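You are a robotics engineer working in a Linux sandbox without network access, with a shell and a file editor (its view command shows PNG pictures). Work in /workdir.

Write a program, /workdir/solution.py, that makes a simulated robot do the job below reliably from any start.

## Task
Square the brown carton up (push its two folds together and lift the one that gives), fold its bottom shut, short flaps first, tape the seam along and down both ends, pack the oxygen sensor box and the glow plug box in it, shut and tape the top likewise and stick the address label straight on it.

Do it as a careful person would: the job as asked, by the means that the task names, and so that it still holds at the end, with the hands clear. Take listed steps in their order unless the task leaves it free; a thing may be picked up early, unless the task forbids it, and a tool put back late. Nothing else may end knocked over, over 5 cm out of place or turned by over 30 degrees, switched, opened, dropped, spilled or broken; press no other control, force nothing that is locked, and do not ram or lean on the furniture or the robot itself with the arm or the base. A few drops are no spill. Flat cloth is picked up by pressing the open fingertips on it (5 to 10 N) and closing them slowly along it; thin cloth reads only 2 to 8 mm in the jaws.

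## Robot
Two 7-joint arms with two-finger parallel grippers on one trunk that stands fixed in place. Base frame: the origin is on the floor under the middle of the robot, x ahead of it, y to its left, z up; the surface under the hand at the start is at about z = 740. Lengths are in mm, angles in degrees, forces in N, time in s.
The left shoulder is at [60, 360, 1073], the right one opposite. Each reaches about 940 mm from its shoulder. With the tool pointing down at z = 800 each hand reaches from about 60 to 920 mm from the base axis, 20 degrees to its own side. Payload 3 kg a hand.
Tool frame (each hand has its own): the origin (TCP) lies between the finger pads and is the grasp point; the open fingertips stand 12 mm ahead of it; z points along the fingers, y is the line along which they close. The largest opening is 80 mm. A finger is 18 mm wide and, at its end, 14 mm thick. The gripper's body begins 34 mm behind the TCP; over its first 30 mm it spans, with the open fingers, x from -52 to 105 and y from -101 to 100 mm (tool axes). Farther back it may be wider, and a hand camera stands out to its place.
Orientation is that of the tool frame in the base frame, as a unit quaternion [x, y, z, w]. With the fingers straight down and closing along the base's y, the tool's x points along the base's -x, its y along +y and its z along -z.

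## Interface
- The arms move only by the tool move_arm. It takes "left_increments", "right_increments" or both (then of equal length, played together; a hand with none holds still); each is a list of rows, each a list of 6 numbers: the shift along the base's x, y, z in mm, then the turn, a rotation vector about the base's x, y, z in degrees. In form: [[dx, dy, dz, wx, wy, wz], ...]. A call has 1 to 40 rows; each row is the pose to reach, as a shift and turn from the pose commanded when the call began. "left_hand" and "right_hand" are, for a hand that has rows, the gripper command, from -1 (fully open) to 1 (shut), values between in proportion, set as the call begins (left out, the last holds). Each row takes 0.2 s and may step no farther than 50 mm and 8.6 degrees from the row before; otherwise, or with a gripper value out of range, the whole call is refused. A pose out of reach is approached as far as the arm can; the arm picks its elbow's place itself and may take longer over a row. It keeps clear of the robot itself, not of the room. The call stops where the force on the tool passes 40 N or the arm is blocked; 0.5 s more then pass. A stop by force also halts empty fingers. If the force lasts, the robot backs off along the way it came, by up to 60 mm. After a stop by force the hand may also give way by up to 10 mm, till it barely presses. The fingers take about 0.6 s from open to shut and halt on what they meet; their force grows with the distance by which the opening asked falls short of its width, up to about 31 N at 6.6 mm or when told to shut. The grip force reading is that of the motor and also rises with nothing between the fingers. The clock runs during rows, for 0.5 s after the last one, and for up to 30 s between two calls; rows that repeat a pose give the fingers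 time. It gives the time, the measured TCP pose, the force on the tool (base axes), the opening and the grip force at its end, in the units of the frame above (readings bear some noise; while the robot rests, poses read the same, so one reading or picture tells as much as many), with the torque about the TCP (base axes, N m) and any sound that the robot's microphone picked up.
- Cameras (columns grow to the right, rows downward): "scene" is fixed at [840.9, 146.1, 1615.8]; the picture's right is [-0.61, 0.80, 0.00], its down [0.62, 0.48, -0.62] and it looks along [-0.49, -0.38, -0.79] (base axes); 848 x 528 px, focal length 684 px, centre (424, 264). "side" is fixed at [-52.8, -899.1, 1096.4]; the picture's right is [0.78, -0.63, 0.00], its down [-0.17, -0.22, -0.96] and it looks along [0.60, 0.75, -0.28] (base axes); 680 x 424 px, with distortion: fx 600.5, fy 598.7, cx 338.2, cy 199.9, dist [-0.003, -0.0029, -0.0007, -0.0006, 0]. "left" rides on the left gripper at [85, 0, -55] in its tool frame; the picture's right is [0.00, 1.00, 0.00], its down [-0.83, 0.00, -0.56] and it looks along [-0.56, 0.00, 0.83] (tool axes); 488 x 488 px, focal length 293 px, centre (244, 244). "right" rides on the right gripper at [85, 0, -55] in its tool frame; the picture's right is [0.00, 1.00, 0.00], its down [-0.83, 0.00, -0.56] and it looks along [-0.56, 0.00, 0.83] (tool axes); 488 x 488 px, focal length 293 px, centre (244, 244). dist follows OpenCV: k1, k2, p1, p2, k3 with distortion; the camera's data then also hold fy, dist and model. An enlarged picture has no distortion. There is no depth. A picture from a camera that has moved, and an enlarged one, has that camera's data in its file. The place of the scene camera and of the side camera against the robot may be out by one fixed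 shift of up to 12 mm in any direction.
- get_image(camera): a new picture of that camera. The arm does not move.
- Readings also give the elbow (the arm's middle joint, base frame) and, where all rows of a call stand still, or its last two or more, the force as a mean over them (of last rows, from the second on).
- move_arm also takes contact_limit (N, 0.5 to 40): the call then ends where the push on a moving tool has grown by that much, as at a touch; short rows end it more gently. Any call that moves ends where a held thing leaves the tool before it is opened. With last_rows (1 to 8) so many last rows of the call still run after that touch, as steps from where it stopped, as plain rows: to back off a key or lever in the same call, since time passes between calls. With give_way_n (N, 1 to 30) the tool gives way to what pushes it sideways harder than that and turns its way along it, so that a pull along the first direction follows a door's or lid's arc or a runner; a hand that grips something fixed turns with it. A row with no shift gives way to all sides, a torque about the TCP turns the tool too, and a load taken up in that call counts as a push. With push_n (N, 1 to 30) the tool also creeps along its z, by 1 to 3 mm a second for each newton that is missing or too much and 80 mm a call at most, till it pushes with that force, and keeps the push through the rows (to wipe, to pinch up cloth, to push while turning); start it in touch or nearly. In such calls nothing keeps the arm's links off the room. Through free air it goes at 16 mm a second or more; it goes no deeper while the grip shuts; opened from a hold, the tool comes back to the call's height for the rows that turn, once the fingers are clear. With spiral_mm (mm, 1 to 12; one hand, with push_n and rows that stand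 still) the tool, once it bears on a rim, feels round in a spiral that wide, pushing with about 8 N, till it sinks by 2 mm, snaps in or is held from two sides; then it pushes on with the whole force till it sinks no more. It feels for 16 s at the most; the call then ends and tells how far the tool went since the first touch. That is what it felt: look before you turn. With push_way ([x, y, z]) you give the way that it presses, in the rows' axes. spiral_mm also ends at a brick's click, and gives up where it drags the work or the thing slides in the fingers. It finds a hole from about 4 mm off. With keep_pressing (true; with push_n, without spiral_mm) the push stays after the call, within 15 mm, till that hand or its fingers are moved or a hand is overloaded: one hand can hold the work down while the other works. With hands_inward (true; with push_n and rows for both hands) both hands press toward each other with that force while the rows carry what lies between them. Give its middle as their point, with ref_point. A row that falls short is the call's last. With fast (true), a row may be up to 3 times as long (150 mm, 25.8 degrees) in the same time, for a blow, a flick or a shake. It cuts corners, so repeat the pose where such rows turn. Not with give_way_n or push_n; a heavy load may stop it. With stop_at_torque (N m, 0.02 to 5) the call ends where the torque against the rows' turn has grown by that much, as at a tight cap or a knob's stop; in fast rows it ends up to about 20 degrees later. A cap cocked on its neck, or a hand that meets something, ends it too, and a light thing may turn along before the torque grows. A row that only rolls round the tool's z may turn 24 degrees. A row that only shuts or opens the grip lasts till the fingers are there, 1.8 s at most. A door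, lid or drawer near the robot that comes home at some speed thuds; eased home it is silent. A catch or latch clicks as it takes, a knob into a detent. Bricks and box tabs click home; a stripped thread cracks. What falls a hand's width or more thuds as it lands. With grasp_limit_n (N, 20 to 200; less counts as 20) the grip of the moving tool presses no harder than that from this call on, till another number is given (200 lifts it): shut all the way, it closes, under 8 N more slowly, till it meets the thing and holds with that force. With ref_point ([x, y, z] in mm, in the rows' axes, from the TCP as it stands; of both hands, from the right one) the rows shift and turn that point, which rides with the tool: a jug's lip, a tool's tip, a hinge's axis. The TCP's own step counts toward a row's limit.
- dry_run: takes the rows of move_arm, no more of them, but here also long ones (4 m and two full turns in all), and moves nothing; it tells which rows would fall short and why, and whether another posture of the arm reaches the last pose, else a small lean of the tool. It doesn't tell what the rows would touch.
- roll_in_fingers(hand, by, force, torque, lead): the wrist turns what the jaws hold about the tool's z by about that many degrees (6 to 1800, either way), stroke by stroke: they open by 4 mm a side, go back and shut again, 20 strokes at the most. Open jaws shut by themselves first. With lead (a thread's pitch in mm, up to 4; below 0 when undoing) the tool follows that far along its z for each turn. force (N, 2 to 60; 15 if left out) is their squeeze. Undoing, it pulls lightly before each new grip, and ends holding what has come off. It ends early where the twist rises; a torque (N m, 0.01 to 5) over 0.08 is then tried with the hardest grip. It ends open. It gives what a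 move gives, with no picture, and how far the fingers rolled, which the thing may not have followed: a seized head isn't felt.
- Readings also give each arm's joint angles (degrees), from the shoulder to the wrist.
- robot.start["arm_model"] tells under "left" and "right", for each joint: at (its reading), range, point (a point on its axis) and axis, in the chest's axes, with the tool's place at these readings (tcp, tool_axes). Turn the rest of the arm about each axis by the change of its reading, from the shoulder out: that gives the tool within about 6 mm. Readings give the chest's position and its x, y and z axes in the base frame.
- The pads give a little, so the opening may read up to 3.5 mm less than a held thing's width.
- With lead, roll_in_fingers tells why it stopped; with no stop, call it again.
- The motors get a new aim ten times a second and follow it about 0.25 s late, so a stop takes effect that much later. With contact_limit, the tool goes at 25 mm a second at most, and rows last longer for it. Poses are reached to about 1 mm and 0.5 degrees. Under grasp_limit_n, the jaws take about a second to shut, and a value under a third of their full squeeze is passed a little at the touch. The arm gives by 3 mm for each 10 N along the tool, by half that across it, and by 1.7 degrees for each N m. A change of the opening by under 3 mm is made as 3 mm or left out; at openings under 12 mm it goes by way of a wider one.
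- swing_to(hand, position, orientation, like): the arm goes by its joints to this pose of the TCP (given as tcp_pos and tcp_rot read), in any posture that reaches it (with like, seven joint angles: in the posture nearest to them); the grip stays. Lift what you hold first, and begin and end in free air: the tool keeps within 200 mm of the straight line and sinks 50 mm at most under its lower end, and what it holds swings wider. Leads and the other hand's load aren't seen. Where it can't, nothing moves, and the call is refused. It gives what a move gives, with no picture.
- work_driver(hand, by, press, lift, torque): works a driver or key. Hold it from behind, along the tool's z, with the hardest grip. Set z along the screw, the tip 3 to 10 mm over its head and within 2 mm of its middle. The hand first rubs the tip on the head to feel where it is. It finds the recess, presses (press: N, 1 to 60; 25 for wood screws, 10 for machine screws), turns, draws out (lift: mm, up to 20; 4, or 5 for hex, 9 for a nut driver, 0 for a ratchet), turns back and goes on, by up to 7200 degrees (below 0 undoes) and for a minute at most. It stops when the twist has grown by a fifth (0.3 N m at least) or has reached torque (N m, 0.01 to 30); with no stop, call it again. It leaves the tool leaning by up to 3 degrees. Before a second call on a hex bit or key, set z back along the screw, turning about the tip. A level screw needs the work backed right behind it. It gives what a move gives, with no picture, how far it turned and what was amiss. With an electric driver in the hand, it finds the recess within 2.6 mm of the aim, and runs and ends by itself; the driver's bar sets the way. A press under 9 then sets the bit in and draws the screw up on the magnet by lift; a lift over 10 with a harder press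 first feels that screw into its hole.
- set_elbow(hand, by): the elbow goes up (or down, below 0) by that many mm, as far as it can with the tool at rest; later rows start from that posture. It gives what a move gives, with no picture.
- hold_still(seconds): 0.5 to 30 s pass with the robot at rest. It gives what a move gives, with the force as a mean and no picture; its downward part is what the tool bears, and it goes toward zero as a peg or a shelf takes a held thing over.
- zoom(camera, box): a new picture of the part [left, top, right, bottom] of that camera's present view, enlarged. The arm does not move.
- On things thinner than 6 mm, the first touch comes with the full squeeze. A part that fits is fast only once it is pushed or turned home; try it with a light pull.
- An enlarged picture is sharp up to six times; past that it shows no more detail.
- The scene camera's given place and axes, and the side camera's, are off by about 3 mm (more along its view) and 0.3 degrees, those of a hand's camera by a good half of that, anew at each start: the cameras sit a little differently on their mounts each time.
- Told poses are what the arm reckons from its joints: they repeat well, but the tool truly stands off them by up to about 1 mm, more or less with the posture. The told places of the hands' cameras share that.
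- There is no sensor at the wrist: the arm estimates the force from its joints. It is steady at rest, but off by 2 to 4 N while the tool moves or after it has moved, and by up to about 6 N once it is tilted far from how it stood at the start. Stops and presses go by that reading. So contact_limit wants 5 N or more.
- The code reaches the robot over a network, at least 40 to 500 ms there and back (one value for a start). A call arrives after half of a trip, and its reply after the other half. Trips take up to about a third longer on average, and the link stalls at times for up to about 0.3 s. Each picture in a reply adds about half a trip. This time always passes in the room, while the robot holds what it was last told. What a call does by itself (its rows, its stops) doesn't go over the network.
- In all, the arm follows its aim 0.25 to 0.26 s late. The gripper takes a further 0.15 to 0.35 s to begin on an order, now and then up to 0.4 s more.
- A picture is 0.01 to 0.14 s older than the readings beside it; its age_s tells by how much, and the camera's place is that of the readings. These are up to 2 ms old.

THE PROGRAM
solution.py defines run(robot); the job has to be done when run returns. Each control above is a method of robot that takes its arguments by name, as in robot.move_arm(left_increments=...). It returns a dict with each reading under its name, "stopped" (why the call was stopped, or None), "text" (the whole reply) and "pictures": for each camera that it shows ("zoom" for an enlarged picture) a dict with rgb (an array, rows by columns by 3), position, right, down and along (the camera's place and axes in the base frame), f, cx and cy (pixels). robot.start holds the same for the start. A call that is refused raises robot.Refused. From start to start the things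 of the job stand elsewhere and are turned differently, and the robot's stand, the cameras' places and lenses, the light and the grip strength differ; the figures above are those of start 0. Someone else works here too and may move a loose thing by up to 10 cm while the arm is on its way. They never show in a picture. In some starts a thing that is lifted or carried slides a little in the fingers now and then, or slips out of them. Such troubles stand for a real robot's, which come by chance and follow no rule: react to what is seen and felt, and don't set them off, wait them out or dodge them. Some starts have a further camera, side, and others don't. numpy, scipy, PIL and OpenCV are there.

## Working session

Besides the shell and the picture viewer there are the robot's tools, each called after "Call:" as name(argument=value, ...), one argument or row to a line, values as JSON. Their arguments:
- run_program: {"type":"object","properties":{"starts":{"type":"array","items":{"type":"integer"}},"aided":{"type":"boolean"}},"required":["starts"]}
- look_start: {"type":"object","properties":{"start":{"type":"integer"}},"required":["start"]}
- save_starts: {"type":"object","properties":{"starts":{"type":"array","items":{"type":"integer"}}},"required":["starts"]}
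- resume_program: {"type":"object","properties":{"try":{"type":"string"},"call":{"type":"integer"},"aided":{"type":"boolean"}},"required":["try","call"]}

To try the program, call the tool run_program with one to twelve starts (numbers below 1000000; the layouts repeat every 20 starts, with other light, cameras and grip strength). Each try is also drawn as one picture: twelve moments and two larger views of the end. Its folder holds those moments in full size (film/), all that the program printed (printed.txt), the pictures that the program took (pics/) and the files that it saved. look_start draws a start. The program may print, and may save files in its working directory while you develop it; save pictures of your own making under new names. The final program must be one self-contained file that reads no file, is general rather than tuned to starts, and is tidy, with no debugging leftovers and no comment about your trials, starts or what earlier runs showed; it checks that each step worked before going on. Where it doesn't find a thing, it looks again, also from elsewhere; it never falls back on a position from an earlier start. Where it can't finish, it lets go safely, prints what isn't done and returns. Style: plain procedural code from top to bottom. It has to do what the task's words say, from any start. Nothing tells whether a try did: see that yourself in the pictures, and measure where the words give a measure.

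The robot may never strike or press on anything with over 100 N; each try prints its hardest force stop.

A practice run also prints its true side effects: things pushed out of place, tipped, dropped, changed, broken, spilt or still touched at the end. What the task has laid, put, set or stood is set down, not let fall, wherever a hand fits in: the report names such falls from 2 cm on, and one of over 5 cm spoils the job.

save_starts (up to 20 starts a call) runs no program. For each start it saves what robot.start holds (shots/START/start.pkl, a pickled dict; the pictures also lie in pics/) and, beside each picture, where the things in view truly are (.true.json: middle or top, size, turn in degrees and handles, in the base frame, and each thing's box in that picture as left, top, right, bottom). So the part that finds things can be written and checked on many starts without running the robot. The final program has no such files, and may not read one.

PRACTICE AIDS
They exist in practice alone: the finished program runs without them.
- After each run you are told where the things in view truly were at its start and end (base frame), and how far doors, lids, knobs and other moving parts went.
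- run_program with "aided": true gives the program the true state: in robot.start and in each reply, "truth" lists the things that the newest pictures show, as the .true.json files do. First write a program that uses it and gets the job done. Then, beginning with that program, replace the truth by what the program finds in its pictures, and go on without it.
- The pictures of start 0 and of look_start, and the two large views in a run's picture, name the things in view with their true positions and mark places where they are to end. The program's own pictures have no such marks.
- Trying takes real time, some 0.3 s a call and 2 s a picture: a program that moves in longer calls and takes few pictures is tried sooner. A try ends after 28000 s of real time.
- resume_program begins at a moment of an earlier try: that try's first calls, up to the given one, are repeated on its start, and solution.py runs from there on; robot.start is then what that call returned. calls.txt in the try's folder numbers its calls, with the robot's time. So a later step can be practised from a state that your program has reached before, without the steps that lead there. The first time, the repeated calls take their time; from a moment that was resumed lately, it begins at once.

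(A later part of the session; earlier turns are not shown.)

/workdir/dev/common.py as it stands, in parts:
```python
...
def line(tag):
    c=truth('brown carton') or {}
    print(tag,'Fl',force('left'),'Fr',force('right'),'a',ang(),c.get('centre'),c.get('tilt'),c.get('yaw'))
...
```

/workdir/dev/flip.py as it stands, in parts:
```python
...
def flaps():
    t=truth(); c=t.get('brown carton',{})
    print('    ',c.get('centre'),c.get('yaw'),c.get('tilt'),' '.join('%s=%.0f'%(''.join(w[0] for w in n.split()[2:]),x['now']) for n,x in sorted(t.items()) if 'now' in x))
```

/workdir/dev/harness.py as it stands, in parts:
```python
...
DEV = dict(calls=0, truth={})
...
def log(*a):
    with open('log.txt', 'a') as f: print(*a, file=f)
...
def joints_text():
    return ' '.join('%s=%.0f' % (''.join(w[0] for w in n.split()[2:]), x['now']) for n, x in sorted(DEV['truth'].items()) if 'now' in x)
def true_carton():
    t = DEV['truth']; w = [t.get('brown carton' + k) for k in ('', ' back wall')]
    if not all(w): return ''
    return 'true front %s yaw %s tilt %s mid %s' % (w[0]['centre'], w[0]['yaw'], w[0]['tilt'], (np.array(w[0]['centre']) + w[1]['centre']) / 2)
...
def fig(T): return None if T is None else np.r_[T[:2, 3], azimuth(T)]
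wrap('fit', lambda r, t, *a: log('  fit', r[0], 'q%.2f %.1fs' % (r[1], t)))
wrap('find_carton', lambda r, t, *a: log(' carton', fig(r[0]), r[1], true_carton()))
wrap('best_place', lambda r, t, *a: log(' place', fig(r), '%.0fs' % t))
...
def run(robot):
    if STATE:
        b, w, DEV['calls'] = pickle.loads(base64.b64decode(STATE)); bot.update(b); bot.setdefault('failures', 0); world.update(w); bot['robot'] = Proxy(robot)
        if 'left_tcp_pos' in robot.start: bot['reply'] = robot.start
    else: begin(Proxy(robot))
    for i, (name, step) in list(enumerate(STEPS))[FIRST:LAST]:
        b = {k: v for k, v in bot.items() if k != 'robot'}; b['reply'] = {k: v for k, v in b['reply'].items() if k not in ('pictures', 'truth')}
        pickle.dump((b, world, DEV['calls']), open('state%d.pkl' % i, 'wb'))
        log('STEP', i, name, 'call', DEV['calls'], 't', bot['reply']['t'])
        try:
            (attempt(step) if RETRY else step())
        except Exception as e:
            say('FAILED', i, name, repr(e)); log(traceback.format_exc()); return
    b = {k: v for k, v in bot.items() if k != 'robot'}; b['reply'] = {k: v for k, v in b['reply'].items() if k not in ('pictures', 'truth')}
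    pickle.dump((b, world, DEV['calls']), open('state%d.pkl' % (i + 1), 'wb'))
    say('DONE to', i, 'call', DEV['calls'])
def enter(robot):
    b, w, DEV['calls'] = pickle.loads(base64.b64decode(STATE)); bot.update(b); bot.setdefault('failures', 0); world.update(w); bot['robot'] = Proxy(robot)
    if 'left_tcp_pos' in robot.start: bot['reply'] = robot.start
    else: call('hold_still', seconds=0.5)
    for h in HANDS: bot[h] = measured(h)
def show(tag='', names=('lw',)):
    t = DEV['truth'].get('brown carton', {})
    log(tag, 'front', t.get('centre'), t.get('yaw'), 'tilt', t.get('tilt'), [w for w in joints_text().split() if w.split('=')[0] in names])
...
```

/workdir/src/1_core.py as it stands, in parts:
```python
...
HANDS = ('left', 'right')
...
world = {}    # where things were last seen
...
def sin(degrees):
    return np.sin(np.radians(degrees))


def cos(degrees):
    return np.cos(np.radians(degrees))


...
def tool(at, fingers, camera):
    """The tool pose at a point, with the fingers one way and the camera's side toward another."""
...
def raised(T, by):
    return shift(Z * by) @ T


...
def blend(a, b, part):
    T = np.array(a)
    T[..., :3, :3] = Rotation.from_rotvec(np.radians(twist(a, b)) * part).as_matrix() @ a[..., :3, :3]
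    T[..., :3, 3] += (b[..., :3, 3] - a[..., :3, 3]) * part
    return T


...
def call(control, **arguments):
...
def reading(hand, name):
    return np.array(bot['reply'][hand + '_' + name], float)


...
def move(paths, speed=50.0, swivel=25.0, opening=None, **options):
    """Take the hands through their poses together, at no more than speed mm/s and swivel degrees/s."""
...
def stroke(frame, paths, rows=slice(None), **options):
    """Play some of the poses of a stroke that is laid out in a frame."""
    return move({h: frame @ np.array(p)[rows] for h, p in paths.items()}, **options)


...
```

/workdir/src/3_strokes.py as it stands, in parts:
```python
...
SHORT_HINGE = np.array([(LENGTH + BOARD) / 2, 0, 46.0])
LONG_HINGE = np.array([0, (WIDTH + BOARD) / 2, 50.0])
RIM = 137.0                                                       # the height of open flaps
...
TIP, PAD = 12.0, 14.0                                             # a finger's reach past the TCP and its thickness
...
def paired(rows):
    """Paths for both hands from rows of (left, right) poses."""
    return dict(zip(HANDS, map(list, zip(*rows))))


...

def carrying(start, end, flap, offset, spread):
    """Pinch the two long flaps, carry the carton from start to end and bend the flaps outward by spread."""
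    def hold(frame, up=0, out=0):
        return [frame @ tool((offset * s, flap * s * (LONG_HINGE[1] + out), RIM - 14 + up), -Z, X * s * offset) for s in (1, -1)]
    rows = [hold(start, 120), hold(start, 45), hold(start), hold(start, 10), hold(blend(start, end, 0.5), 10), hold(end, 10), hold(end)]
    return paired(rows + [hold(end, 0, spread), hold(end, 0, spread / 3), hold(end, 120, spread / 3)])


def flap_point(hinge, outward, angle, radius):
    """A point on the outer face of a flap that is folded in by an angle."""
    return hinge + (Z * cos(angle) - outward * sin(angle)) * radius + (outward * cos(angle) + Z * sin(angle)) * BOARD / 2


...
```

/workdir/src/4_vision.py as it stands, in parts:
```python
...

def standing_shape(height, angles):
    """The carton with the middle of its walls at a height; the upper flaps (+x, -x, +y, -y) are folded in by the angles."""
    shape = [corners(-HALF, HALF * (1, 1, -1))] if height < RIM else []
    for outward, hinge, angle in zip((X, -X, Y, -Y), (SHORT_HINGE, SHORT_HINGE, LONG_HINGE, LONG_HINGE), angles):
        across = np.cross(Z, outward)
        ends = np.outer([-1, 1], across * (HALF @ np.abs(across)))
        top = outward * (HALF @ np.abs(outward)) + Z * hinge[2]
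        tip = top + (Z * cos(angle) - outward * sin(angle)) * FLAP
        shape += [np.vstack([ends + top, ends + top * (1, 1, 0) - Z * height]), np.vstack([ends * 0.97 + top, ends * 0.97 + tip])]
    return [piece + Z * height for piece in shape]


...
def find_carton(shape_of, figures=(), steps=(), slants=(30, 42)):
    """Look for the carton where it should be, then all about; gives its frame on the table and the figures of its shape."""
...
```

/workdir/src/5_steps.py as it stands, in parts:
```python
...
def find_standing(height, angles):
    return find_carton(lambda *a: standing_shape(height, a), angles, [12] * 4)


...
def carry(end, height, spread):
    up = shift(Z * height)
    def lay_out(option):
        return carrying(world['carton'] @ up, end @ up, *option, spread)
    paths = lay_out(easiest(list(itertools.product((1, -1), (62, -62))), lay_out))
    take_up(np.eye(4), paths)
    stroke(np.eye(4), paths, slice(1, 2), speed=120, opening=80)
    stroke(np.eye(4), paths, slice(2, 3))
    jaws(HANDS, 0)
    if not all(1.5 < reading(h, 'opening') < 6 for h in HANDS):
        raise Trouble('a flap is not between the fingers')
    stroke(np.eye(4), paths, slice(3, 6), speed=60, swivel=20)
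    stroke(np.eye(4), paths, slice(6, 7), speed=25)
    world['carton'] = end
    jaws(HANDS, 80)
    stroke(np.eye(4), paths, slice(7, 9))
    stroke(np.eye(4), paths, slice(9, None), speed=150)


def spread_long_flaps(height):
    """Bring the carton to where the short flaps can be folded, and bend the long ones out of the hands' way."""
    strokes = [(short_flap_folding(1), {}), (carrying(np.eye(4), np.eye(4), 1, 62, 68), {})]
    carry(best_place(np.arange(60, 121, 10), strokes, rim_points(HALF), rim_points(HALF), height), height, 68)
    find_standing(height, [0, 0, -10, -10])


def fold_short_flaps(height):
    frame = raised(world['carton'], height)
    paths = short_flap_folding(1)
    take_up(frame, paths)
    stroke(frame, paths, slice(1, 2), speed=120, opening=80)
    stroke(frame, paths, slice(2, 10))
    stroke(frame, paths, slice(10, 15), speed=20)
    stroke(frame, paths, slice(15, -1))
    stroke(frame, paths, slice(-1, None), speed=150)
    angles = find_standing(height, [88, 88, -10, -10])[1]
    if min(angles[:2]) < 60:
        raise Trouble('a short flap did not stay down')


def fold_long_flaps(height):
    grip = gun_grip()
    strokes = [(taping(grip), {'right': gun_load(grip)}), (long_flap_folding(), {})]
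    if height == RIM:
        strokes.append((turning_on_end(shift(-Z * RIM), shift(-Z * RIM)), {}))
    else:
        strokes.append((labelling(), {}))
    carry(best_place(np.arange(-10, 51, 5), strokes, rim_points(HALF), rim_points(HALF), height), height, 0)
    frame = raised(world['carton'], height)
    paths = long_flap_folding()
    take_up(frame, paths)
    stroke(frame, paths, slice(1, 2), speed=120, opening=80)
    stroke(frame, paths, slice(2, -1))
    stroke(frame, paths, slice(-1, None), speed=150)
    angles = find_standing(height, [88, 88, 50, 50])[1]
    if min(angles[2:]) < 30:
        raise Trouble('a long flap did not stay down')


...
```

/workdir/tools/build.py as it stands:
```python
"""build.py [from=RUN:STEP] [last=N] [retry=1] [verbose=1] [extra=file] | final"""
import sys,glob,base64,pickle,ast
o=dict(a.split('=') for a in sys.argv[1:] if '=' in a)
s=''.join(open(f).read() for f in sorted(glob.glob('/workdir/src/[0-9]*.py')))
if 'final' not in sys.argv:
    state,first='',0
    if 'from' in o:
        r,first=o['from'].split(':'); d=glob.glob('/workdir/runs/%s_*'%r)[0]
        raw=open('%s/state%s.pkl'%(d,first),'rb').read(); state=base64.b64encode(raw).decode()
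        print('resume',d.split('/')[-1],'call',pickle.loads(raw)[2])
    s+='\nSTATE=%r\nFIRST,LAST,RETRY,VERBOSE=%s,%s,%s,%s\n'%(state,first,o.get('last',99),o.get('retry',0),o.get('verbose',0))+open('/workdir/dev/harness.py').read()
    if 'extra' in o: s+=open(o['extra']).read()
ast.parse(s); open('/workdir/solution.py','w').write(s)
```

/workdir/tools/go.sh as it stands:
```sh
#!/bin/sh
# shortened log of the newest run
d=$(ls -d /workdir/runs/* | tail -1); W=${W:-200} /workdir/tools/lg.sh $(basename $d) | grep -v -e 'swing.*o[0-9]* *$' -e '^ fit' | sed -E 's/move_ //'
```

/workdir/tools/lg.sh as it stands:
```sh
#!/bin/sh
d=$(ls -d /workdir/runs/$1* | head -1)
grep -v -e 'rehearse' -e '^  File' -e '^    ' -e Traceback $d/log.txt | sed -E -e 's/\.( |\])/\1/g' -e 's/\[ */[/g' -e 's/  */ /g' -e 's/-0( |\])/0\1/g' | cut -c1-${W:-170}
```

Call:
resume_program(
  try="050_start5",
  call=10,
  aided=true,
)

```text
start 5: the program ran to its end; ended at 244 s after 99 calls; force stops 0; side effects: none; picture: runs/060_start5/film.png
truly, at the start (base frame, mm): brown carton middle [447.0, -182.0, 742.0], turned -97.0 degrees; oxygen sensor box middle [285.0, 34.0, 760.0], turned 179.0 degrees; brown carton inside top [402.0, -176.0, 828.0], turned -97.0 degrees; glow plug box middle [319.0, 108.0, 757.0], turned -166.0 degrees; address label middle [485.0, 40.0, 815.0], turned -90.0 degrees; label feeder middle [511.0, 40.0, 777.0], turned -90.0 degrees; brown carton back top flap middle [519.0, -362.0, 752.0], turned to 0.0 degrees (shut 90.0, open 0.0); brown carton back wall middle [425.0, -350.0, 752.0], turned to 178.0 degrees (shut 90.0, open 0.0); brown carton right top flap middle [510.0, -396.0, 745.0], turned to -0.0 degrees (shut 90.0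, open 0.0); brown carton right wall middle [421.0, -385.0, 745.0], turned to 2.0 degrees (shut 90.0, open 0.0); brown carton back bottom flap middle [332.0, -338.0, 752.0], turned to 0.0 degrees (shut 90.0, open 0.0); leaflet middle [769.0, -300.0, 873.0], turned -90.0 degrees; brown carton front top flap middle [540.0, -193.0, 742.0], turned to 0.0 degrees (shut 90.0, open 0.0); brown carton right bottom flap middle [332.0, -374.0, 745.0], turned to -0.0 degrees (shut 90.0, open 0.0); brown carton left top flap middle [540.0, -158.0, 749.0], turned to 0.0 degrees (shut 90.0, open 0.0); brown carton left wall middle [451.0, -147.0, 749.0], turned to 2.0 degrees (shut 90.0, open 0.0)
truly, at the end (base frame, mm): brown carton middle [384.0, -210.0, 876.0], turned -96.0 degrees; oxygen sensor box middle [285.0, 34.0, 760.0], turned 179.0 degrees; brown carton inside top [470.0, -220.0, 921.0], turned -96.0 degrees; glow plug box middle [319.0, 108.0, 757.0], turned -166.0 degrees; address label middle [485.0, 40.0, 815.0], turned -90.0 degrees; brown carton right bottom flap middle [448.0, -370.0, 966.0], turned to -0.0 degrees (shut 90.0, open 0.0); brown carton left bottom flap middle [475.0, -129.0, 966.0], turned to 0.2 degrees (shut 90.0, open 0.0); brown carton back bottom flap middle [540.0, -289.0, 970.0], turned to -1.5 degrees (shut 90.0, open 0.0); brown carton right wall middle [448.0, -371.0, 876.0], turned to 68.9 degrees (shut 90.0, open 0.0); brown carton front bottom flap middle [383.0, -210.0, 970.0], turned to -1.4 degrees (shut 90.0, open 0.0); brown carton left wall middle [475.0, -129.0, 876.0], turned to 68.9 degrees (shut 90.0, open 0.0); brown carton back wall middle [539.0, -289.0, 876.0], turned to 111.1 degrees (shut 90.0, open 0.0); label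 feeder middle [511.0, 40.0, 777.0], turned -90.0 degrees
truly, parts that move: brown carton back top flap turns from 90 (shut) to 0 (open) degrees: 0 at the start, 0 to 0 on the way, 0 at the end; brown carton back wall turns from 90 (shut) to 0 (open) degrees: 178 at the start, 45 to 178 on the way, 111.1 at the end; brown carton right top flap turns from 90 (shut) to 0 (open) degrees: -0 at the start, -0 to -0 on the way, -0 at the end; brown carton right wall turns from 90 (shut) to 0 (open) degrees: 2 at the start, 2 to 135 on the way, 68.9 at the end; brown carton back bottom flap turns from 90 (shut) to 0 (open) degrees: 0 at the start, -1.5 to 0.4 on the way, -1.5 at the end; brown carton front top flap turns from 90 (shut) to 0 (open) degrees: 0 at the start, 0 to 0.6 on the way, 0.5 at the end; brown carton right bottom flap turns from 90 (shut) to 0 (open) degrees: -0 at the start, -0 to -0 on the way, -0 at the end; brown carton left top flap turns from 90 (shut) to 0 (open) degrees: 0 at the start, 0 to 0 on the way, 0 at the end
FAILED 3 spread the long bottom flaps Trouble('the carton does not look as it should')
```

```bash
cd /workdir && tools/go.sh | tail -n +17
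```

```text
 #33 L[369 -72 824] F[-1 -1 2] o40 R[475 -500 824] F[0 -1 0] o40 
 #34 L[369 -71 753] F[-3 0 2] o40 R[474 -500 754] F[0 1 1] o40 
 #35 L[372 -79 754] F[-10 26 9] o40 R[472 -494 756] F[5 -24 -1] o40 | [403 -204 742] -76.0 t0 lw=2
 #36 L[373 -87 753] F[-3 8 2] o40 R[470 -484 834] F[1 -6 0] o40 | [404 -213 744] -76.0 t1 lw=27
 #37 L[384 -134 755] F[-1 0 -1] o40 R[448 -392 924] F[1 -1 5] o40 | [426 -299 742] -76.0 t0 lw=100
 #38 L[384 -134 755] F[-2 0 -1] o40 R[448 -391 924] F[-2 -1 14] o40 
 #39 L[384 -134 755] F[-2 1 -1] o40 R[448 -390 923] F[-1 0 17] o40 
 #40 L[354 -8 996] F[0 -2 -1] o40 R[448 -390 921] F[-1 2 19] o40 | [426 -299 742] -76.0 t0 lw=101
 #41 L[354 -8 996] F[0 -2 -1] o40 R[427 -304 875] F[2 -5 15] o40 | [426 -298 742] -76.0 t0 lw=135
 #43 L[354 -8 996] F[-1 -2 -1] o40 R[451 -408 925] F[1 2 1] o40 | [426 -299 742] -76.0 t0 lw=94
 #44 L[354 -8 996] F[-1 -2 0] o40 R[462 -453 922] F[2 0 -2] o40 
 #45 L[354 -8 996] F[-1 -2 0] o40 R[473 -501 1072] F[1 2 -1] o40 
 #48 L[604 10 1210] F[-1 -3 0] o40 R[194 -495 1256] F[1 0 2] o40 
 #49 L[604 10 1210] F[0 -3 0] o80 R[194 -495 1256] F[1 0 2] o80 
 carton [426.4 -299.5 104.1] [93.3] true front [426.0, -299.0, 742.0] yaw -76.0 tilt 0 mid [424.5 -292.5 828.5]
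 #53 L[605 10 1210] F[-1 -5 -1] o80 R[436 -338 1050] F[0 -2 1] o80 
 #54 L[604 10 1210] F[-1 -4 0] o80 R[436 -338 954] F[0 1 0] o40 
 #55 L[605 10 1210] F[-1 -4 0] o80 R[438 -347 954] F[1 0 0] o40 | [426 -299 742] -76.0 t0 lw=91
 #56 L[605 10 1210] F[-1 -4 -2] o80 R[436 -338 1050] F[0 1 0] o40 
 #59 L[604 16 1211] F[-2 -3 0] o80 R[195 -488 1257] F[1 -1 2] o40 
 #60 L[604 16 1211] F[-2 -3 0] o80 R[195 -488 1257] F[1 -1 2] o80 
 carton [426.3 -301.6 103.1] [90.1] true front [426.0, -299.0, 742.0] yaw -76.0 tilt 0 mid [426 -297.5 828.5]
STEP 2 stand it bottom up call 62 t 128.0
 place [420 -305 82.5] 8s
 #65 L[379 -137 1083] F[-1 -2 0] o80 R[455 -470 1084] F[1 -2 -2] o80 
 #66 L[381 -152 884] F[0 -2 0] o45 R[451 -455 884] F[0 -2 0] o45 
 #67 L[386 -168 884] F[0 -1 0] o45 R[448 -440 884] F[0 -4 -1] o45 | [426 -299 742] -76.0 t0 lw=90
 #68 L[387 -172 884] F[-3 8 2] o45 R[447 -436 884] F[2 -12 -2] o45 | [427 -300 742] -76.0 t0 lw=89
 #69 L[494 -177 898] F[2 4 0] o45 R[457 -446 900] F[-2 -10 -2] o45 | [335 -292 885] -98.0 t89 lw=90
 #70 L[494 -169 887] F[0 -4 0] o45 R[456 -454 887] F[1 -3 0] o45 | [334 -293 876] -97.0 t90 lw=90
 #71 L[498 -138 1107] F[-2 -3 -2] o45 R[452 -486 1107] F[-1 -3 -2] o45 
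 #74 L[571 -44 1305] F[-2 -2 -2] o45 R[613 -375 1359] F[1 -1 -2] o45 
 #75 L[571 -44 1305] F[-2 -2 -2] o80 R[613 -375 1359] F[0 -1 -1] o80 
 carton [418.2 -307.7 83 ] [-0.3 2.8 -0.3 2.7] true front [334.0, -293.0, 876.0] yaw -97.0 tilt 90 mid [420 -304.5 876 ]
STEP 3 spread the long bottom flaps call 77 t 176.1
 place [460 -255 60] 12s
 #80 swing L[338 -236 1120] F[-2 0 0] o80 R[497 -380 1120] F[-1 0 1] o80 gap-2 
 #81 L[341 -235 1120] F[-2 -1 0] o80 R[497 -380 1120] F[-1 0 1] o80 gap0 
 #82 L[341 -234 1045] F[-1 -1 2] o80 R[497 -380 1045] F[1 -1 0] o80 gap-4 
 #83 L[340 -235 1000] F[-2 -2 2] o80 R[496 -380 1000] F[0 0 1] o80 gap-8 
 #84 L[340 -235 1000] F[-2 -2 2] o3 R[497 -380 1000] F[1 1 1] o3 gap-7 | [334 -293 876] -97.0 t90 lw=89
 #85 L[417 -157 1011] F[-1 -1 0] o3 R[504 -352 1010] F[0 -1 -2] o3 gap33 | [388 -207 887] -120.0 t90 lw=89
 #86 L[417 -157 1000] F[-1 -1 1] o3 R[504 -352 1000] F[0 0 1] o3 gap33 | [388 -208 877] -120.0 t90 lw=89
 #87 L[417 -157 1000] F[-1 -1 2] o80 R[504 -352 1000] F[0 0 1] o80 gap33 | [388 -207 876] -120.0 t90 lw=89
 #88 L[398 -146 1000] F[-2 -1 2] o80 R[524 -363 1001] F[2 2 1] o80 | [384 -210 876] -96.0 t90 bbf=-2 lw=69
 #89 L[398 -146 1121] F[-1 -1 0] o80 R[524 -364 1120] F[0 0 -2] o80 
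 #92 L[569 -46 1305] F[-1 -1 0] o80 R[612 -378 1358] F[1 0 0] o80 
 #97 L[482 54 1305] F[-1 -2 -1] o80 R[465 -573 1371] F[1 -1 -1] o80 
 #102 L[400 20 1220] F[-2 -1 1] o80 R[400 -460 1220] F[1 -1 -1] o80 
 #107 L[540 20 1220] F[-2 -2 1] o80 R[540 -460 1220] F[1 1 -2] o80 
 edge (np.int64(184), np.float64(0.0))
 tape gun [385.5 -633.4 10.4] true [384.0, -636.0, 769.0] 10.0
 feeder [509.8 41.1 0.2] true [511.0, 40.0, 777.0] -90.0
 leaflet [770.7 -299.3 -0.1] true [769.0, -300.0, 873.0] -90.0
 oxygen sensor box [285.5 35.1 -1 ] true [285.0, 34.0, 760.0] 179.0
 glow plug box [318.7 110 13.8] true [319.0, 108.0, 757.0] -166.0
FAILED 3 spread the long bottom flaps Trouble('the carton does not look as it should')
<run_path>.Trouble: the carton does not look as it should
```

```bash
cd /workdir
python3 - <<'E'
p='src/3_strokes.py'; s=open(p).read()
a=s.index('def carrying('); b=s.index('def flap_point(')
s=s[:a]+'''def carrying(start, end, flap, offset, spread, skew=0.0):
    """Pinch the two long flaps, carry the carton from start to end, squaring it on the way, and bend the flaps outward."""
    def hold(frame, up=0, out=0, along=offset, askew=0.0):
        return [frame @ tool((s * (along + flap * LONG_HINGE[1] * sin(askew)), flap * s * (LONG_HINGE[1] + out), RIM - 14 + up), -Z, X * s * offset)
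                for s in (1, -1)]
    rows = [hold(start, up, askew=skew) for up in (120, 45, 0, 10)] + [hold(blend(start, end, 0.5), 10), hold(end, 10), hold(end)]
    if spread:
        return paired(rows + [hold(end, 0, 34), hold(end, 0, 34, 0), hold(end, -2, 85, 0), hold(end, 0, 45, 0), hold(end, 120, 45, 0)])
    return paired(rows + [hold(end, 120)])


'''+s[b:]
open(p,'w').write(s)
p='src/4_vision.py'; s=open(p).read()
s=s.replace('''def standing_shape(height, angles):
    """The carton with the middle of its walls at a height; the upper flaps (+x, -x, +y, -y) are folded in by the angles."""''','''def standing_shape(height, angles, skew=0.0):
    """The carton with the middle of its walls at a height; the upper flaps (+x, -x, +y, -y) are folded in by the angles."""''')
s=s.replace("    return [piece + Z * height for piece in shape]","    return [piece @ np.array([X, (sin(skew), cos(skew), 0), Z]) + Z * height for piece in shape]")
open(p,'w').write(s)
p='src/5_steps.py'; s=open(p).read()
s=s.replace('''    return find_carton(lambda *a: standing_shape(height, a), angles, [12] * 4)
''','''    frame, (*angles, world['skew']) = find_carton(lambda *a: standing_shape(height, a[:4], a[4]), [*angles, 0], [12, 12, 12, 12, 6])
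    return frame, angles
''')
s=s.replace("return carrying(world['carton'] @ up, end @ up, *option, spread)","return carrying(world['carton'] @ up, end @ up, *option, spread, world['skew'] if abs(world['skew']) > 2 else 0)")
s=s.replace('''    stroke(np.eye(4), paths, slice(7, 9))
    stroke(np.eye(4), paths, slice(9, None), speed=150)
''','''    if spread:
        stroke(np.eye(4), paths, slice(7, -1))
    stroke(np.eye(4), paths, slice(-1, None), speed=120)
''')
s=s.replace("1, 62, 68), {})]","1, 62, True), {})]").replace("height), height, 68)","height), height, True)").replace("height), height, 0)","height), height, False)")
s=s.replace("[0, 0, -10, -10]","[0, 0, -15, -15]").replace("[88, 88, -10, -10]","[88, 88, -15, -15]")
open(p,'w').write(s)
p='dev/harness.py'; s=open(p).read()
s=s.replace("bot.setdefault('failures', 0); world.update(w)","bot.setdefault('failures', 0); world.setdefault('skew', 0); world.update(w)")
s=s.replace("log(' carton', fig(r[0]), r[1], true_carton())","log(' carton', fig(r[0]), r[1], true_carton(), flaps_text())")
s+='''def flaps_text():
    return ' '.join(w for w in joints_text().split() if w[:2] not in ('bw', 'rw') and abs(float(w.split('=')[1])) > 1)
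'''
open(p,'w').write(s)
E
python3 tools/build.py from=060:3 verbose=1; sed -n 1,60p dev/e14.py | head -50; ls dev
```

```text
resume 060_start5 call 77
def main(robot):
    c=V(420,-235,0); e1=rot(Z,-10)@Y; e2=np.cross(e1,Z)
    ok(both([[(S[h][0]+Z*100,S[h][1]) for h in HANDS]]))
    P=lambda th,r=56,dz=0:[(lambda p:(p[0]+Z*dz,p[1]))(long_pose(c,s*e2,th,r,927,np.interp(th,[0,90],[10,30] if s>0 else [5,20]),-s*e1*25)) for s in (-1,1)]
    high=P(-15,dz=100)
    shift('right',(50,-100,30))
    swing_for('left',[high[0],P(-10)[0],P(90)[0]])
    swing_for('right',[high[1],P(-10)[1],P(90)[1]],swept('left'))
    ok(both([P(-10)],grip={'left':80,'right':80})); line('near')
    prev=-10
    for top in (30,60,80,90,94,98):
        ok(both([P(t) for t in np.linspace(prev,top,6)[1:]],step=10)); line('at %d'%top); flaps(); prev=top
        if max(np.linalg.norm(force(h)) for h in HANDS)>18: break
    ok(both([P(t) for t in np.linspace(90,30,6)[1:]],step=10)); line('back'); flaps()
    ok(both([P(t) for t in np.linspace(30,92,6)[1:]],step=10)); line('again'); flaps()
    wait(30); line('waited')
    ok(both([P(t) for t in np.linspace(90,30,6)[1:]],step=10)); line('back'); flaps()
    ok(both([P(30,dz=120)])); flaps()
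armdata.py
body.py
common.py
e1.py
e10.py
e11.py
e12.py
e13.py
e14.py
e15.py
e16.py
e17.py
e18.py
e19.py
e2.py
e20.py
e21.py
e22.py
e23.py
e3.py
e4.py
e5.py
e6.py
e7.py
e8.py
e9.py
flap.py
flip.py
gun.py
harness.py
kin.py
lib.py
off.py
sq.py
x.py
x1.py
x_collect.py
```

Call:
resume_program(
  try="060_start5",
  call=77,
  aided=true,
)

```text
start 5: the program ran to its end; ended at 306 s after 45 calls; force stops 1, the hardest at 56 N; side effects: order carton back bottom is still touched; order carton front bottom is still touched; picture: runs/061_start5/film.png
truly, at the start (base frame, mm): brown carton middle [447.0, -182.0, 742.0], turned -97.0 degrees; oxygen sensor box middle [285.0, 34.0, 760.0], turned 179.0 degrees; brown carton inside top [402.0, -176.0, 828.0], turned -97.0 degrees; glow plug box middle [319.0, 108.0, 757.0], turned -166.0 degrees; address label middle [485.0, 40.0, 815.0], turned -90.0 degrees; label feeder middle [511.0, 40.0, 777.0], turned -90.0 degrees; brown carton back top flap middle [519.0, -362.0, 752.0], turned to 0.0 degrees (shut 90.0, open 0.0); brown carton back wall middle [425.0, -350.0, 752.0], turned to 178.0 degrees (shut 90.0, open 0.0); brown carton right top flap middle [510.0, -396.0, 745.0], turned to -0.0 degrees (shut 90.0, open 0.0); brown carton right wall middle [421.0, -385.0, 745.0], turned to 2.0 degrees (shut 90.0, open 0.0); brown carton back bottom flap middle [332.0, -338.0, 752.0], turned to 0.0 degrees (shut 90.0, open 0.0); leaflet middle [769.0, -300.0, 873.0], turned -90.0 degrees; brown carton front top flap middle [540.0, -193.0, 742.0], turned to 0.0 degrees (shut 90.0, open 0.0); brown carton right bottom flap middle [332.0, -374.0, 745.0], turned to -0.0 degrees (shut 90.0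, open 0.0); brown carton left top flap middle [540.0, -158.0, 749.0], turned to 0.0 degrees (shut 90.0, open 0.0); brown carton left wall middle [451.0, -147.0, 749.0], turned to 2.0 degrees (shut 90.0, open 0.0)
truly, at the end (base frame, mm): brown carton middle [497.0, -150.0, 876.0], turned -161.0 degrees; oxygen sensor box middle [285.0, 34.0, 760.0], turned 179.0 degrees; brown carton inside top [524.0, -232.0, 921.0], turned -161.0 degrees; glow plug box middle [319.0, 108.0, 757.0], turned -166.0 degrees; address label middle [485.0, 40.0, 815.0], turned -90.0 degrees; brown carton front bottom flap middle [501.0, -163.0, 968.0], turned to 19.3 degrees (shut 90.0, open 0.0); brown carton back bottom flap middle [548.0, -301.0, 968.0], turned to 18.2 degrees (shut 90.0, open 0.0); brown carton left bottom flap middle [599.0, -207.0, 929.0], turned to 82.3 degrees (shut 90.0, open 0.0); brown carton right bottom flap middle [450.0, -257.0, 929.0], turned to 82.6 degrees (shut 90.0, open 0.0); brown carton back wall middle [552.0, -314.0, 876.0], turned to 90.0 degrees (shut 90.0, open 0.0); brown carton left wall middle [640.0, -193.0, 876.0], turned to 90.0 degrees (shut 90.0, open 0.0); brown carton right wall middle [409.0, -271.0, 876.0], turned to 90.0 degrees (shut 90.0, open 0.0); brown carton front top flap middle [497.0, -150.0, 783.0], turned to 0.1 degrees (shut 90.0, open 0.0); brown carton back top flap middle [552.0, -312.0, 783.0], turned to 2.5 degrees (shut 90.0, open 0.0); brown carton left top flap middle [640.0, -193.0, 787.0], turned to -0.0 degrees (shut 90.0, open 0.0); brown carton right top flap middle [409.0, -271.0, 787.0], turned to 0.0 degrees (shut 90.0, open 0.0)
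truly, parts that move: brown carton back top flap turns from 90 (shut) to 0 (open) degrees: 0 at the start, 0 to 2.6 on the way, 2.5 at the end; brown carton back wall turns from 90 (shut) to 0 (open) degrees: 178 at the start, 45 to 178 on the way, 90 at the end; brown carton right top flap turns from 90 (shut) to 0 (open) degrees: -0 at the start, -0 to -0 on the way, 0 at the end; brown carton right wall turns from 90 (shut) to 0 (open) degrees: 2 at the start, 2 to 135 on the way, 90 at the end; brown carton back bottom flap turns from 90 (shut) to 0 (open) degrees: 0 at the start, -10.5 to 18.2 on the way, 18.2 at the end; brown carton front top flap turns from 90 (shut) to 0 (open) degrees: 0 at the start, -0.1 to 0.6 on the way, 0.1 at the end; brown carton right bottom flap turns from 90 (shut) to 0 (open) degrees: -0 at the start, -0 to 158.1 on the way, 82.6 at the end; brown carton left top flap turns from 90 (shut) to 0 (open) degrees: 0 at the start, 0 to 0 on the way, -0 at the end
FAILED 5 fold the long bottom flaps Trouble('stopped in row 16 (left hand): the force on the tool passed its limit at 56 N (the readings are from after the stop); the commanded pose is now the measured one')
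```

```bash
cd /workdir && tools/go.sh
```

```text
STEP 3 spread the long bottom flaps call 77 t 176.6
 place [420 -180 60] 12s
 #78 swing L[483 514 1206] F[0 -2 0] o80 R[613 -375 1359] F[0 0 0] o80 | [334 -293 876] -97.0 t90 
 #79 swing L[483 514 1206] F[-1 -1 1] o80 R[496 -380 1120] F[0 -1 -1] o80 | [334 -293 876] -97.0 t90 lw=90
 #80 swing L[341 -234 1120] F[-1 -2 1] o80 R[497 -380 1120] F[-1 0 0] o80 gap1 
 #81 L[339 -236 1120] F[-1 0 0] o80 R[497 -380 1120] F[0 -2 1] o80 gap-4 
 #82 L[339 -236 1045] F[-1 -2 0] o80 R[497 -380 1045] F[1 0 0] o80 gap-5 
 #83 L[339 -237 1000] F[-2 -2 2] o80 R[497 -380 1000] F[1 0 1] o80 gap-10 
 #84 L[339 -236 1000] F[-1 -1 2] o3 R[497 -380 1000] F[0 0 1] o3 gap-10 | [333 -293 876] -97.0 t90 lw=89
 #85 L[375 -84 1010] F[-1 -2 0] o3 R[465 -276 1010] F[0 -2 -1] o3 | [347 -133 886] -120.0 t90 lw=90
 #86 L[375 -85 1001] F[-1 -2 3] o3 R[465 -277 1000] F[0 0 2] o3 | [347 -134 877] -120.0 t90 lw=90
 #87 L[375 -85 1001] F[-1 -2 3] o80 R[465 -277 1000] F[1 0 2] o80 | [347 -134 876] -120.0 t90 lw=90
 #88 L[305 -116 1000] F[-3 0 1] o80 R[535 -246 999] F[1 0 -2] o80 gap23 | [360 -141 876] -120.0 t90 bbf=-10 fbf=-20 lw=90
 #89 L[305 -116 1121] F[-1 -1 -1] o80 R[535 -246 1120] F[1 1 0] o80 gap26 | [360 -141 876] -120.0 t90 bbf=-10 fbf=-19 lw=90
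 #92 L[569 -46 1305] F[-2 -2 0] o80 R[612 -378 1358] F[2 1 1] o80 
 carton [431.8 -187.5 59.2] [0.4 1.6 -19.2 -10.5 -1.7] true front [360.0, -141.0, 876.0] yaw -120.0 tilt 90 mid [435 -185.5 876 ] bbf=-10 fbf=-19 lw=90
STEP 4 fold the short bottom flaps call 94 t 226.3
 #97 L[558 -39 1135] F[-2 -1 2] o80 R[362 -370 1134] F[0 0 -1] o80 
 #98 L[558 -40 1040] F[-1 -1 1] o80 R[361 -370 1040] F[1 1 -1] o80 
 #99 L[519 -107 938] F[-1 2 4] o80 R[402 -303 938] F[-2 -2 4] o80 gap25 | [360 -142 876] -121.0 t90 bbf=-10 fbf=-19 lbf=89 lw=89 rbf=89
 #100 L[534 -80 899] F[-4 -7 2] o80 R[385 -330 900] F[4 4 0] o80 | [359 -143 876] -121.0 t90 bbf=-10 fbf=-19 lbf=157 lw=89 rbf=158
 #101 L[522 -100 976] F[-2 -1 0] o80 R[398 -309 976] F[0 1 0] o80 gap39 | [359 -143 876] -121.0 t90 bbf=-10 fbf=-19 lbf=82 lw=89 rbf=83
 #102 L[522 -101 1136] F[-2 -1 -1] o80 R[397 -309 1136] F[1 -2 0] o80 gap39 
 #105 L[578 78 1304] F[-2 -3 0] o80 R[530 -363 1358] F[1 -1 0] o80 
 carton [430 -188.3 57.8] [89 75.2 -18 -9.7 -0.8] true front [359.0, -143.0, 876.0] yaw -121.0 tilt 90 mid [433 -188 876] bbf=-10 fbf=-19 lbf=82 lw=89 rbf=83
STEP 5 fold the long bottom flaps call 107 t 259.9
 place [520 -230 20] 12s
 #109 swing L[390 -89 1120] F[0 -1 0] o80 R[470 -286 1120] F[1 -1 1] o80 gap34 
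 #110 L[390 -89 1120] F[0 -1 0] o80 R[471 -287 1120] F[0 0 1] o80 gap34 
 #111 L[390 -90 1045] F[-3 -2 2] o80 R[470 -288 1045] F[0 0 -1] o80 gap34 
 #112 L[390 -90 1000] F[-1 -2 2] o80 R[470 -288 1000] F[1 0 0] o80 gap34 
 #113 L[390 -90 1000] F[-1 -2 2] o3 R[470 -288 1000] F[0 -1 0] o3 gap35 | [359 -140 876] -122.0 t90 lbf=82 lw=90 rbf=82
 #114 L[549 -127 1010] F[-1 0 0] o3 R[492 -334 1010] F[0 0 1] o3 | [493 -148 886] -160.0 t90 lbf=82 lw=90 rbf=82
 #115 L[549 -127 1001] F[-1 0 1] o3 R[492 -334 1000] F[0 -2 2] o3 | [493 -148 877] -160.0 t90 lbf=82 lw=90 rbf=82
 #116 L[549 -127 1000] F[-1 -1 2] o80 R[492 -333 1000] F[0 -1 1] o80 | [493 -147 876] -160.0 t90 bbf=-6 fbf=-9 lbf=82 lw=90 rbf=82
 #117 L[549 -128 1121] F[-1 -1 -1] o80 R[491 -333 1120] F[2 0 0] o80 
 #120 L[500 -101 1124] F[0 -2 2] o80 R[540 -359 1124] F[0 -1 0] o80 
 #121 L[500 -101 1038] F[-2 -2 1] o80 R[541 -359 1040] F[-1 -1 0] o80 
 #122 L[521 -147 988] F[-3 4 4] o80 R[527 -317 993] F[5 -7 2] o80 ['stopped in row 16 (left hand): the force on the tool passed its limit at 56 N (the readings are from after the stop); the comm
FAILED 5 fold the long bottom flaps Trouble('stopped in row 16 (left hand): the force on the tool passed its limit at 56 N (the readings are from after the stop); the commanded pose is now the measure
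<run_path>.Trouble: stopped in row 16 (left hand): the force on the tool passed its limit at 56 N (the readings are from after the stop); the commanded pose is now the measured one
```

```bash
cd /workdir
cat > dev/x1.py <<'E'
def run(robot):
    enter(robot); DEV['calls'] = 99
    frame = raised(world['carton'], RIM)
    def poses(angle, radius, up=0):
        return {h: frame @ tool(flap_point(SHORT_HINGE * (s, 1, 1), X * s, angle, radius) + (40 * s, -33, TIP + up), -Z, Y) for h, s in zip(HANDS, (1, -1))}
    def go(rows, speed):
        P = [poses(*r) for r in rows]; move({h: [p[h] for p in P] for h in HANDS}, speed=speed)
    for top, dwell in ((170, 0), (178, 0), (184, 0), (178, 8), (178, 25)):
        go([(105, 46), (120, 42), (135, 39), (150, 38), (top, 38)], 25); show('top %d' % top, ('lbf', 'rbf')); log(reading('left', 'force'), reading('right', 'force'))
        if dwell: call('hold_still', seconds=dwell)
        go([(140, 40), (115, 40), (91, 40), (91, 40, 20)], 30); show('dwell %d rest' % dwell, ('lbf', 'rbf'))
E
python3 tools/build.py from=061:4 extra=dev/x1.py
```

```text
resume 061_start5 call 94
```

Call:
resume_program(
  try="061_start5",
  call=99,
  aided=true,
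)

```text
start 5: the program ran to its end; ended at 318 s after 12 calls; force stops 0; side effects: none; picture: runs/062_start5/film.png
truly, at the start (base frame, mm): brown carton middle [447.0, -182.0, 742.0], turned -97.0 degrees; oxygen sensor box middle [285.0, 34.0, 760.0], turned 179.0 degrees; brown carton inside top [402.0, -176.0, 828.0], turned -97.0 degrees; glow plug box middle [319.0, 108.0, 757.0], turned -166.0 degrees; address label middle [485.0, 40.0, 815.0], turned -90.0 degrees; label feeder middle [511.0, 40.0, 777.0], turned -90.0 degrees; brown carton back top flap middle [519.0, -362.0, 752.0], turned to 0.0 degrees (shut 90.0, open 0.0); brown carton back wall middle [425.0, -350.0, 752.0], turned to 178.0 degrees (shut 90.0, open 0.0); brown carton right top flap middle [510.0, -396.0, 745.0], turned to -0.0 degrees (shut 90.0, open 0.0); brown carton right wall middle [421.0, -385.0, 745.0], turned to 2.0 degrees (shut 90.0, open 0.0); brown carton back bottom flap middle [332.0, -338.0, 752.0], turned to 0.0 degrees (shut 90.0, open 0.0); leaflet middle [769.0, -300.0, 873.0], turned -90.0 degrees; brown carton front top flap middle [540.0, -193.0, 742.0], turned to 0.0 degrees (shut 90.0, open 0.0); brown carton right bottom flap middle [332.0, -374.0, 745.0], turned to -0.0 degrees (shut 90.0, open 0.0); brown carton left top flap middle [540.0, -158.0, 749.0], turned to 0.0 degrees (shut 90.0, open 0.0); brown carton left wall middle [451.0, -147.0, 749.0], turned to 2.0 degrees (shut 90.0, open 0.0)
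truly, at the end (base frame, mm): brown carton middle [359.0, -144.0, 876.0], turned -120.0 degrees; oxygen sensor box middle [285.0, 34.0, 760.0], turned 179.0 degrees; brown carton inside top [434.0, -188.0, 921.0], turned -120.0 degrees; glow plug box middle [319.0, 108.0, 757.0], turned -166.0 degrees; address label middle [485.0, 40.0, 815.0], turned -90.0 degrees; brown carton right bottom flap middle [393.0, -258.0, 912.0], turned to 105.6 degrees (shut 90.0, open 0.0); brown carton left bottom flap middle [474.0, -119.0, 912.0], turned to 105.6 degrees (shut 90.0, open 0.0); brown carton left wall middle [495.0, -84.0, 876.0], turned to 89.4 degrees (shut 90.0, open 0.0); brown carton right wall middle [372.0, -294.0, 876.0], turned to 89.4 degrees (shut 90.0, open 0.0); brown carton back bottom flap middle [515.0, -237.0, 970.0], turned to -10.4 degrees (shut 90.0, open 0.0); brown carton back wall middle [508.0, -233.0, 876.0], turned to 90.6 degrees (shut 90.0, open 0.0); brown carton left top flap middle [495.0, -84.0, 787.0], turned to -0.0 degrees (shut 90.0, open 0.0); brown carton right top flap middle [372.0, -294.0, 787.0], turned to 0.0 degrees (shut 90.0, open 0.0); brown carton front bottom flap middle [347.0, -137.0, 968.0], turned to -19.2 degrees (shut 90.0, open 0.0); brown carton back top flap middle [508.0, -233.0, 783.0], turned to 0.8 degrees (shut 90.0, open 0.0); label feeder middle [511.0, 40.0, 777.0], turned -90.0 degrees
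truly, parts that move: brown carton back top flap turns from 90 (shut) to 0 (open) degrees: 0 at the start, 0 to 1 on the way, 0.8 at the end; brown carton back wall turns from 90 (shut) to 0 (open) degrees: 178 at the start, 90.1 to 178 on the way, 90.6 at the end; brown carton right top flap turns from 90 (shut) to 0 (open) degrees: -0 at the start, -0 to -0 on the way, 0 at the end; brown carton right wall turns from 90 (shut) to 0 (open) degrees: 2 at the start, 2 to 89.9 on the way, 89.4 at the end; brown carton back bottom flap turns from 90 (shut) to 0 (open) degrees: 0 at the start, -10.5 to 0 on the way, -10.4 at the end; brown carton front top flap turns from 90 (shut) to 0 (open) degrees: 0 at the start, 0 to 0.6 on the way, 0.2 at the end; brown carton right bottom flap turns from 90 (shut) to 0 (open) degrees: -0 at the start, -0 to 172 on the way, 105.6 at the end; brown carton left top flap turns from 90 (shut) to 0 (open) degrees: 0 at the start, 0 to 0 on the way, -0 at the end
```

```bash
cd /workdir && tools/go.sh | grep -v '^ #'
```

```text
top 170 front [357.0, -145.0, 876.0] -121.0 tilt 90 ['lbf=169', 'rbf=163']
[-3.8 -6.8 0.6] [3.1 5.4 0.6]
dwell 0 rest front [358.0, -145.0, 876.0] -121.0 tilt 90 ['lbf=89', 'rbf=86']
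top 178 front [358.0, -145.0, 877.0] -120.0 tilt 90 ['lbf=172', 'rbf=172']
[-7.8 -10.2 3.6] [4.1 7.3 -0.4]
dwell 0 rest front [358.0, -144.0, 876.0] -120.0 tilt 90 ['lbf=96', 'rbf=94']
top 184 front [357.0, -145.0, 876.0] -120.0 tilt 90 ['lbf=172', 'rbf=172']
[-10.7 -19.1 3.4] [10.9 18.2 -0.2]
dwell 0 rest front [359.0, -144.0, 876.0] -120.0 tilt 90 ['lbf=100', 'rbf=98']
top 178 front [359.0, -145.0, 876.0] -120.0 tilt 90 ['lbf=172', 'rbf=172']
[-6.1 -11.2 3 ] [5.1 6.4 0.6]
dwell 8 rest front [359.0, -144.0, 876.0] -120.0 tilt 90 ['lbf=105', 'rbf=105']
top 178 front [359.0, -145.0, 876.0] -120.0 tilt 90 ['lbf=172', 'rbf=172']
[-4.4 -9.3 2.2] [5.4 8.7 2.3]
dwell 25 rest front [359.0, -144.0, 876.0] -120.0 tilt 90 ['lbf=106', 'rbf=106']
```

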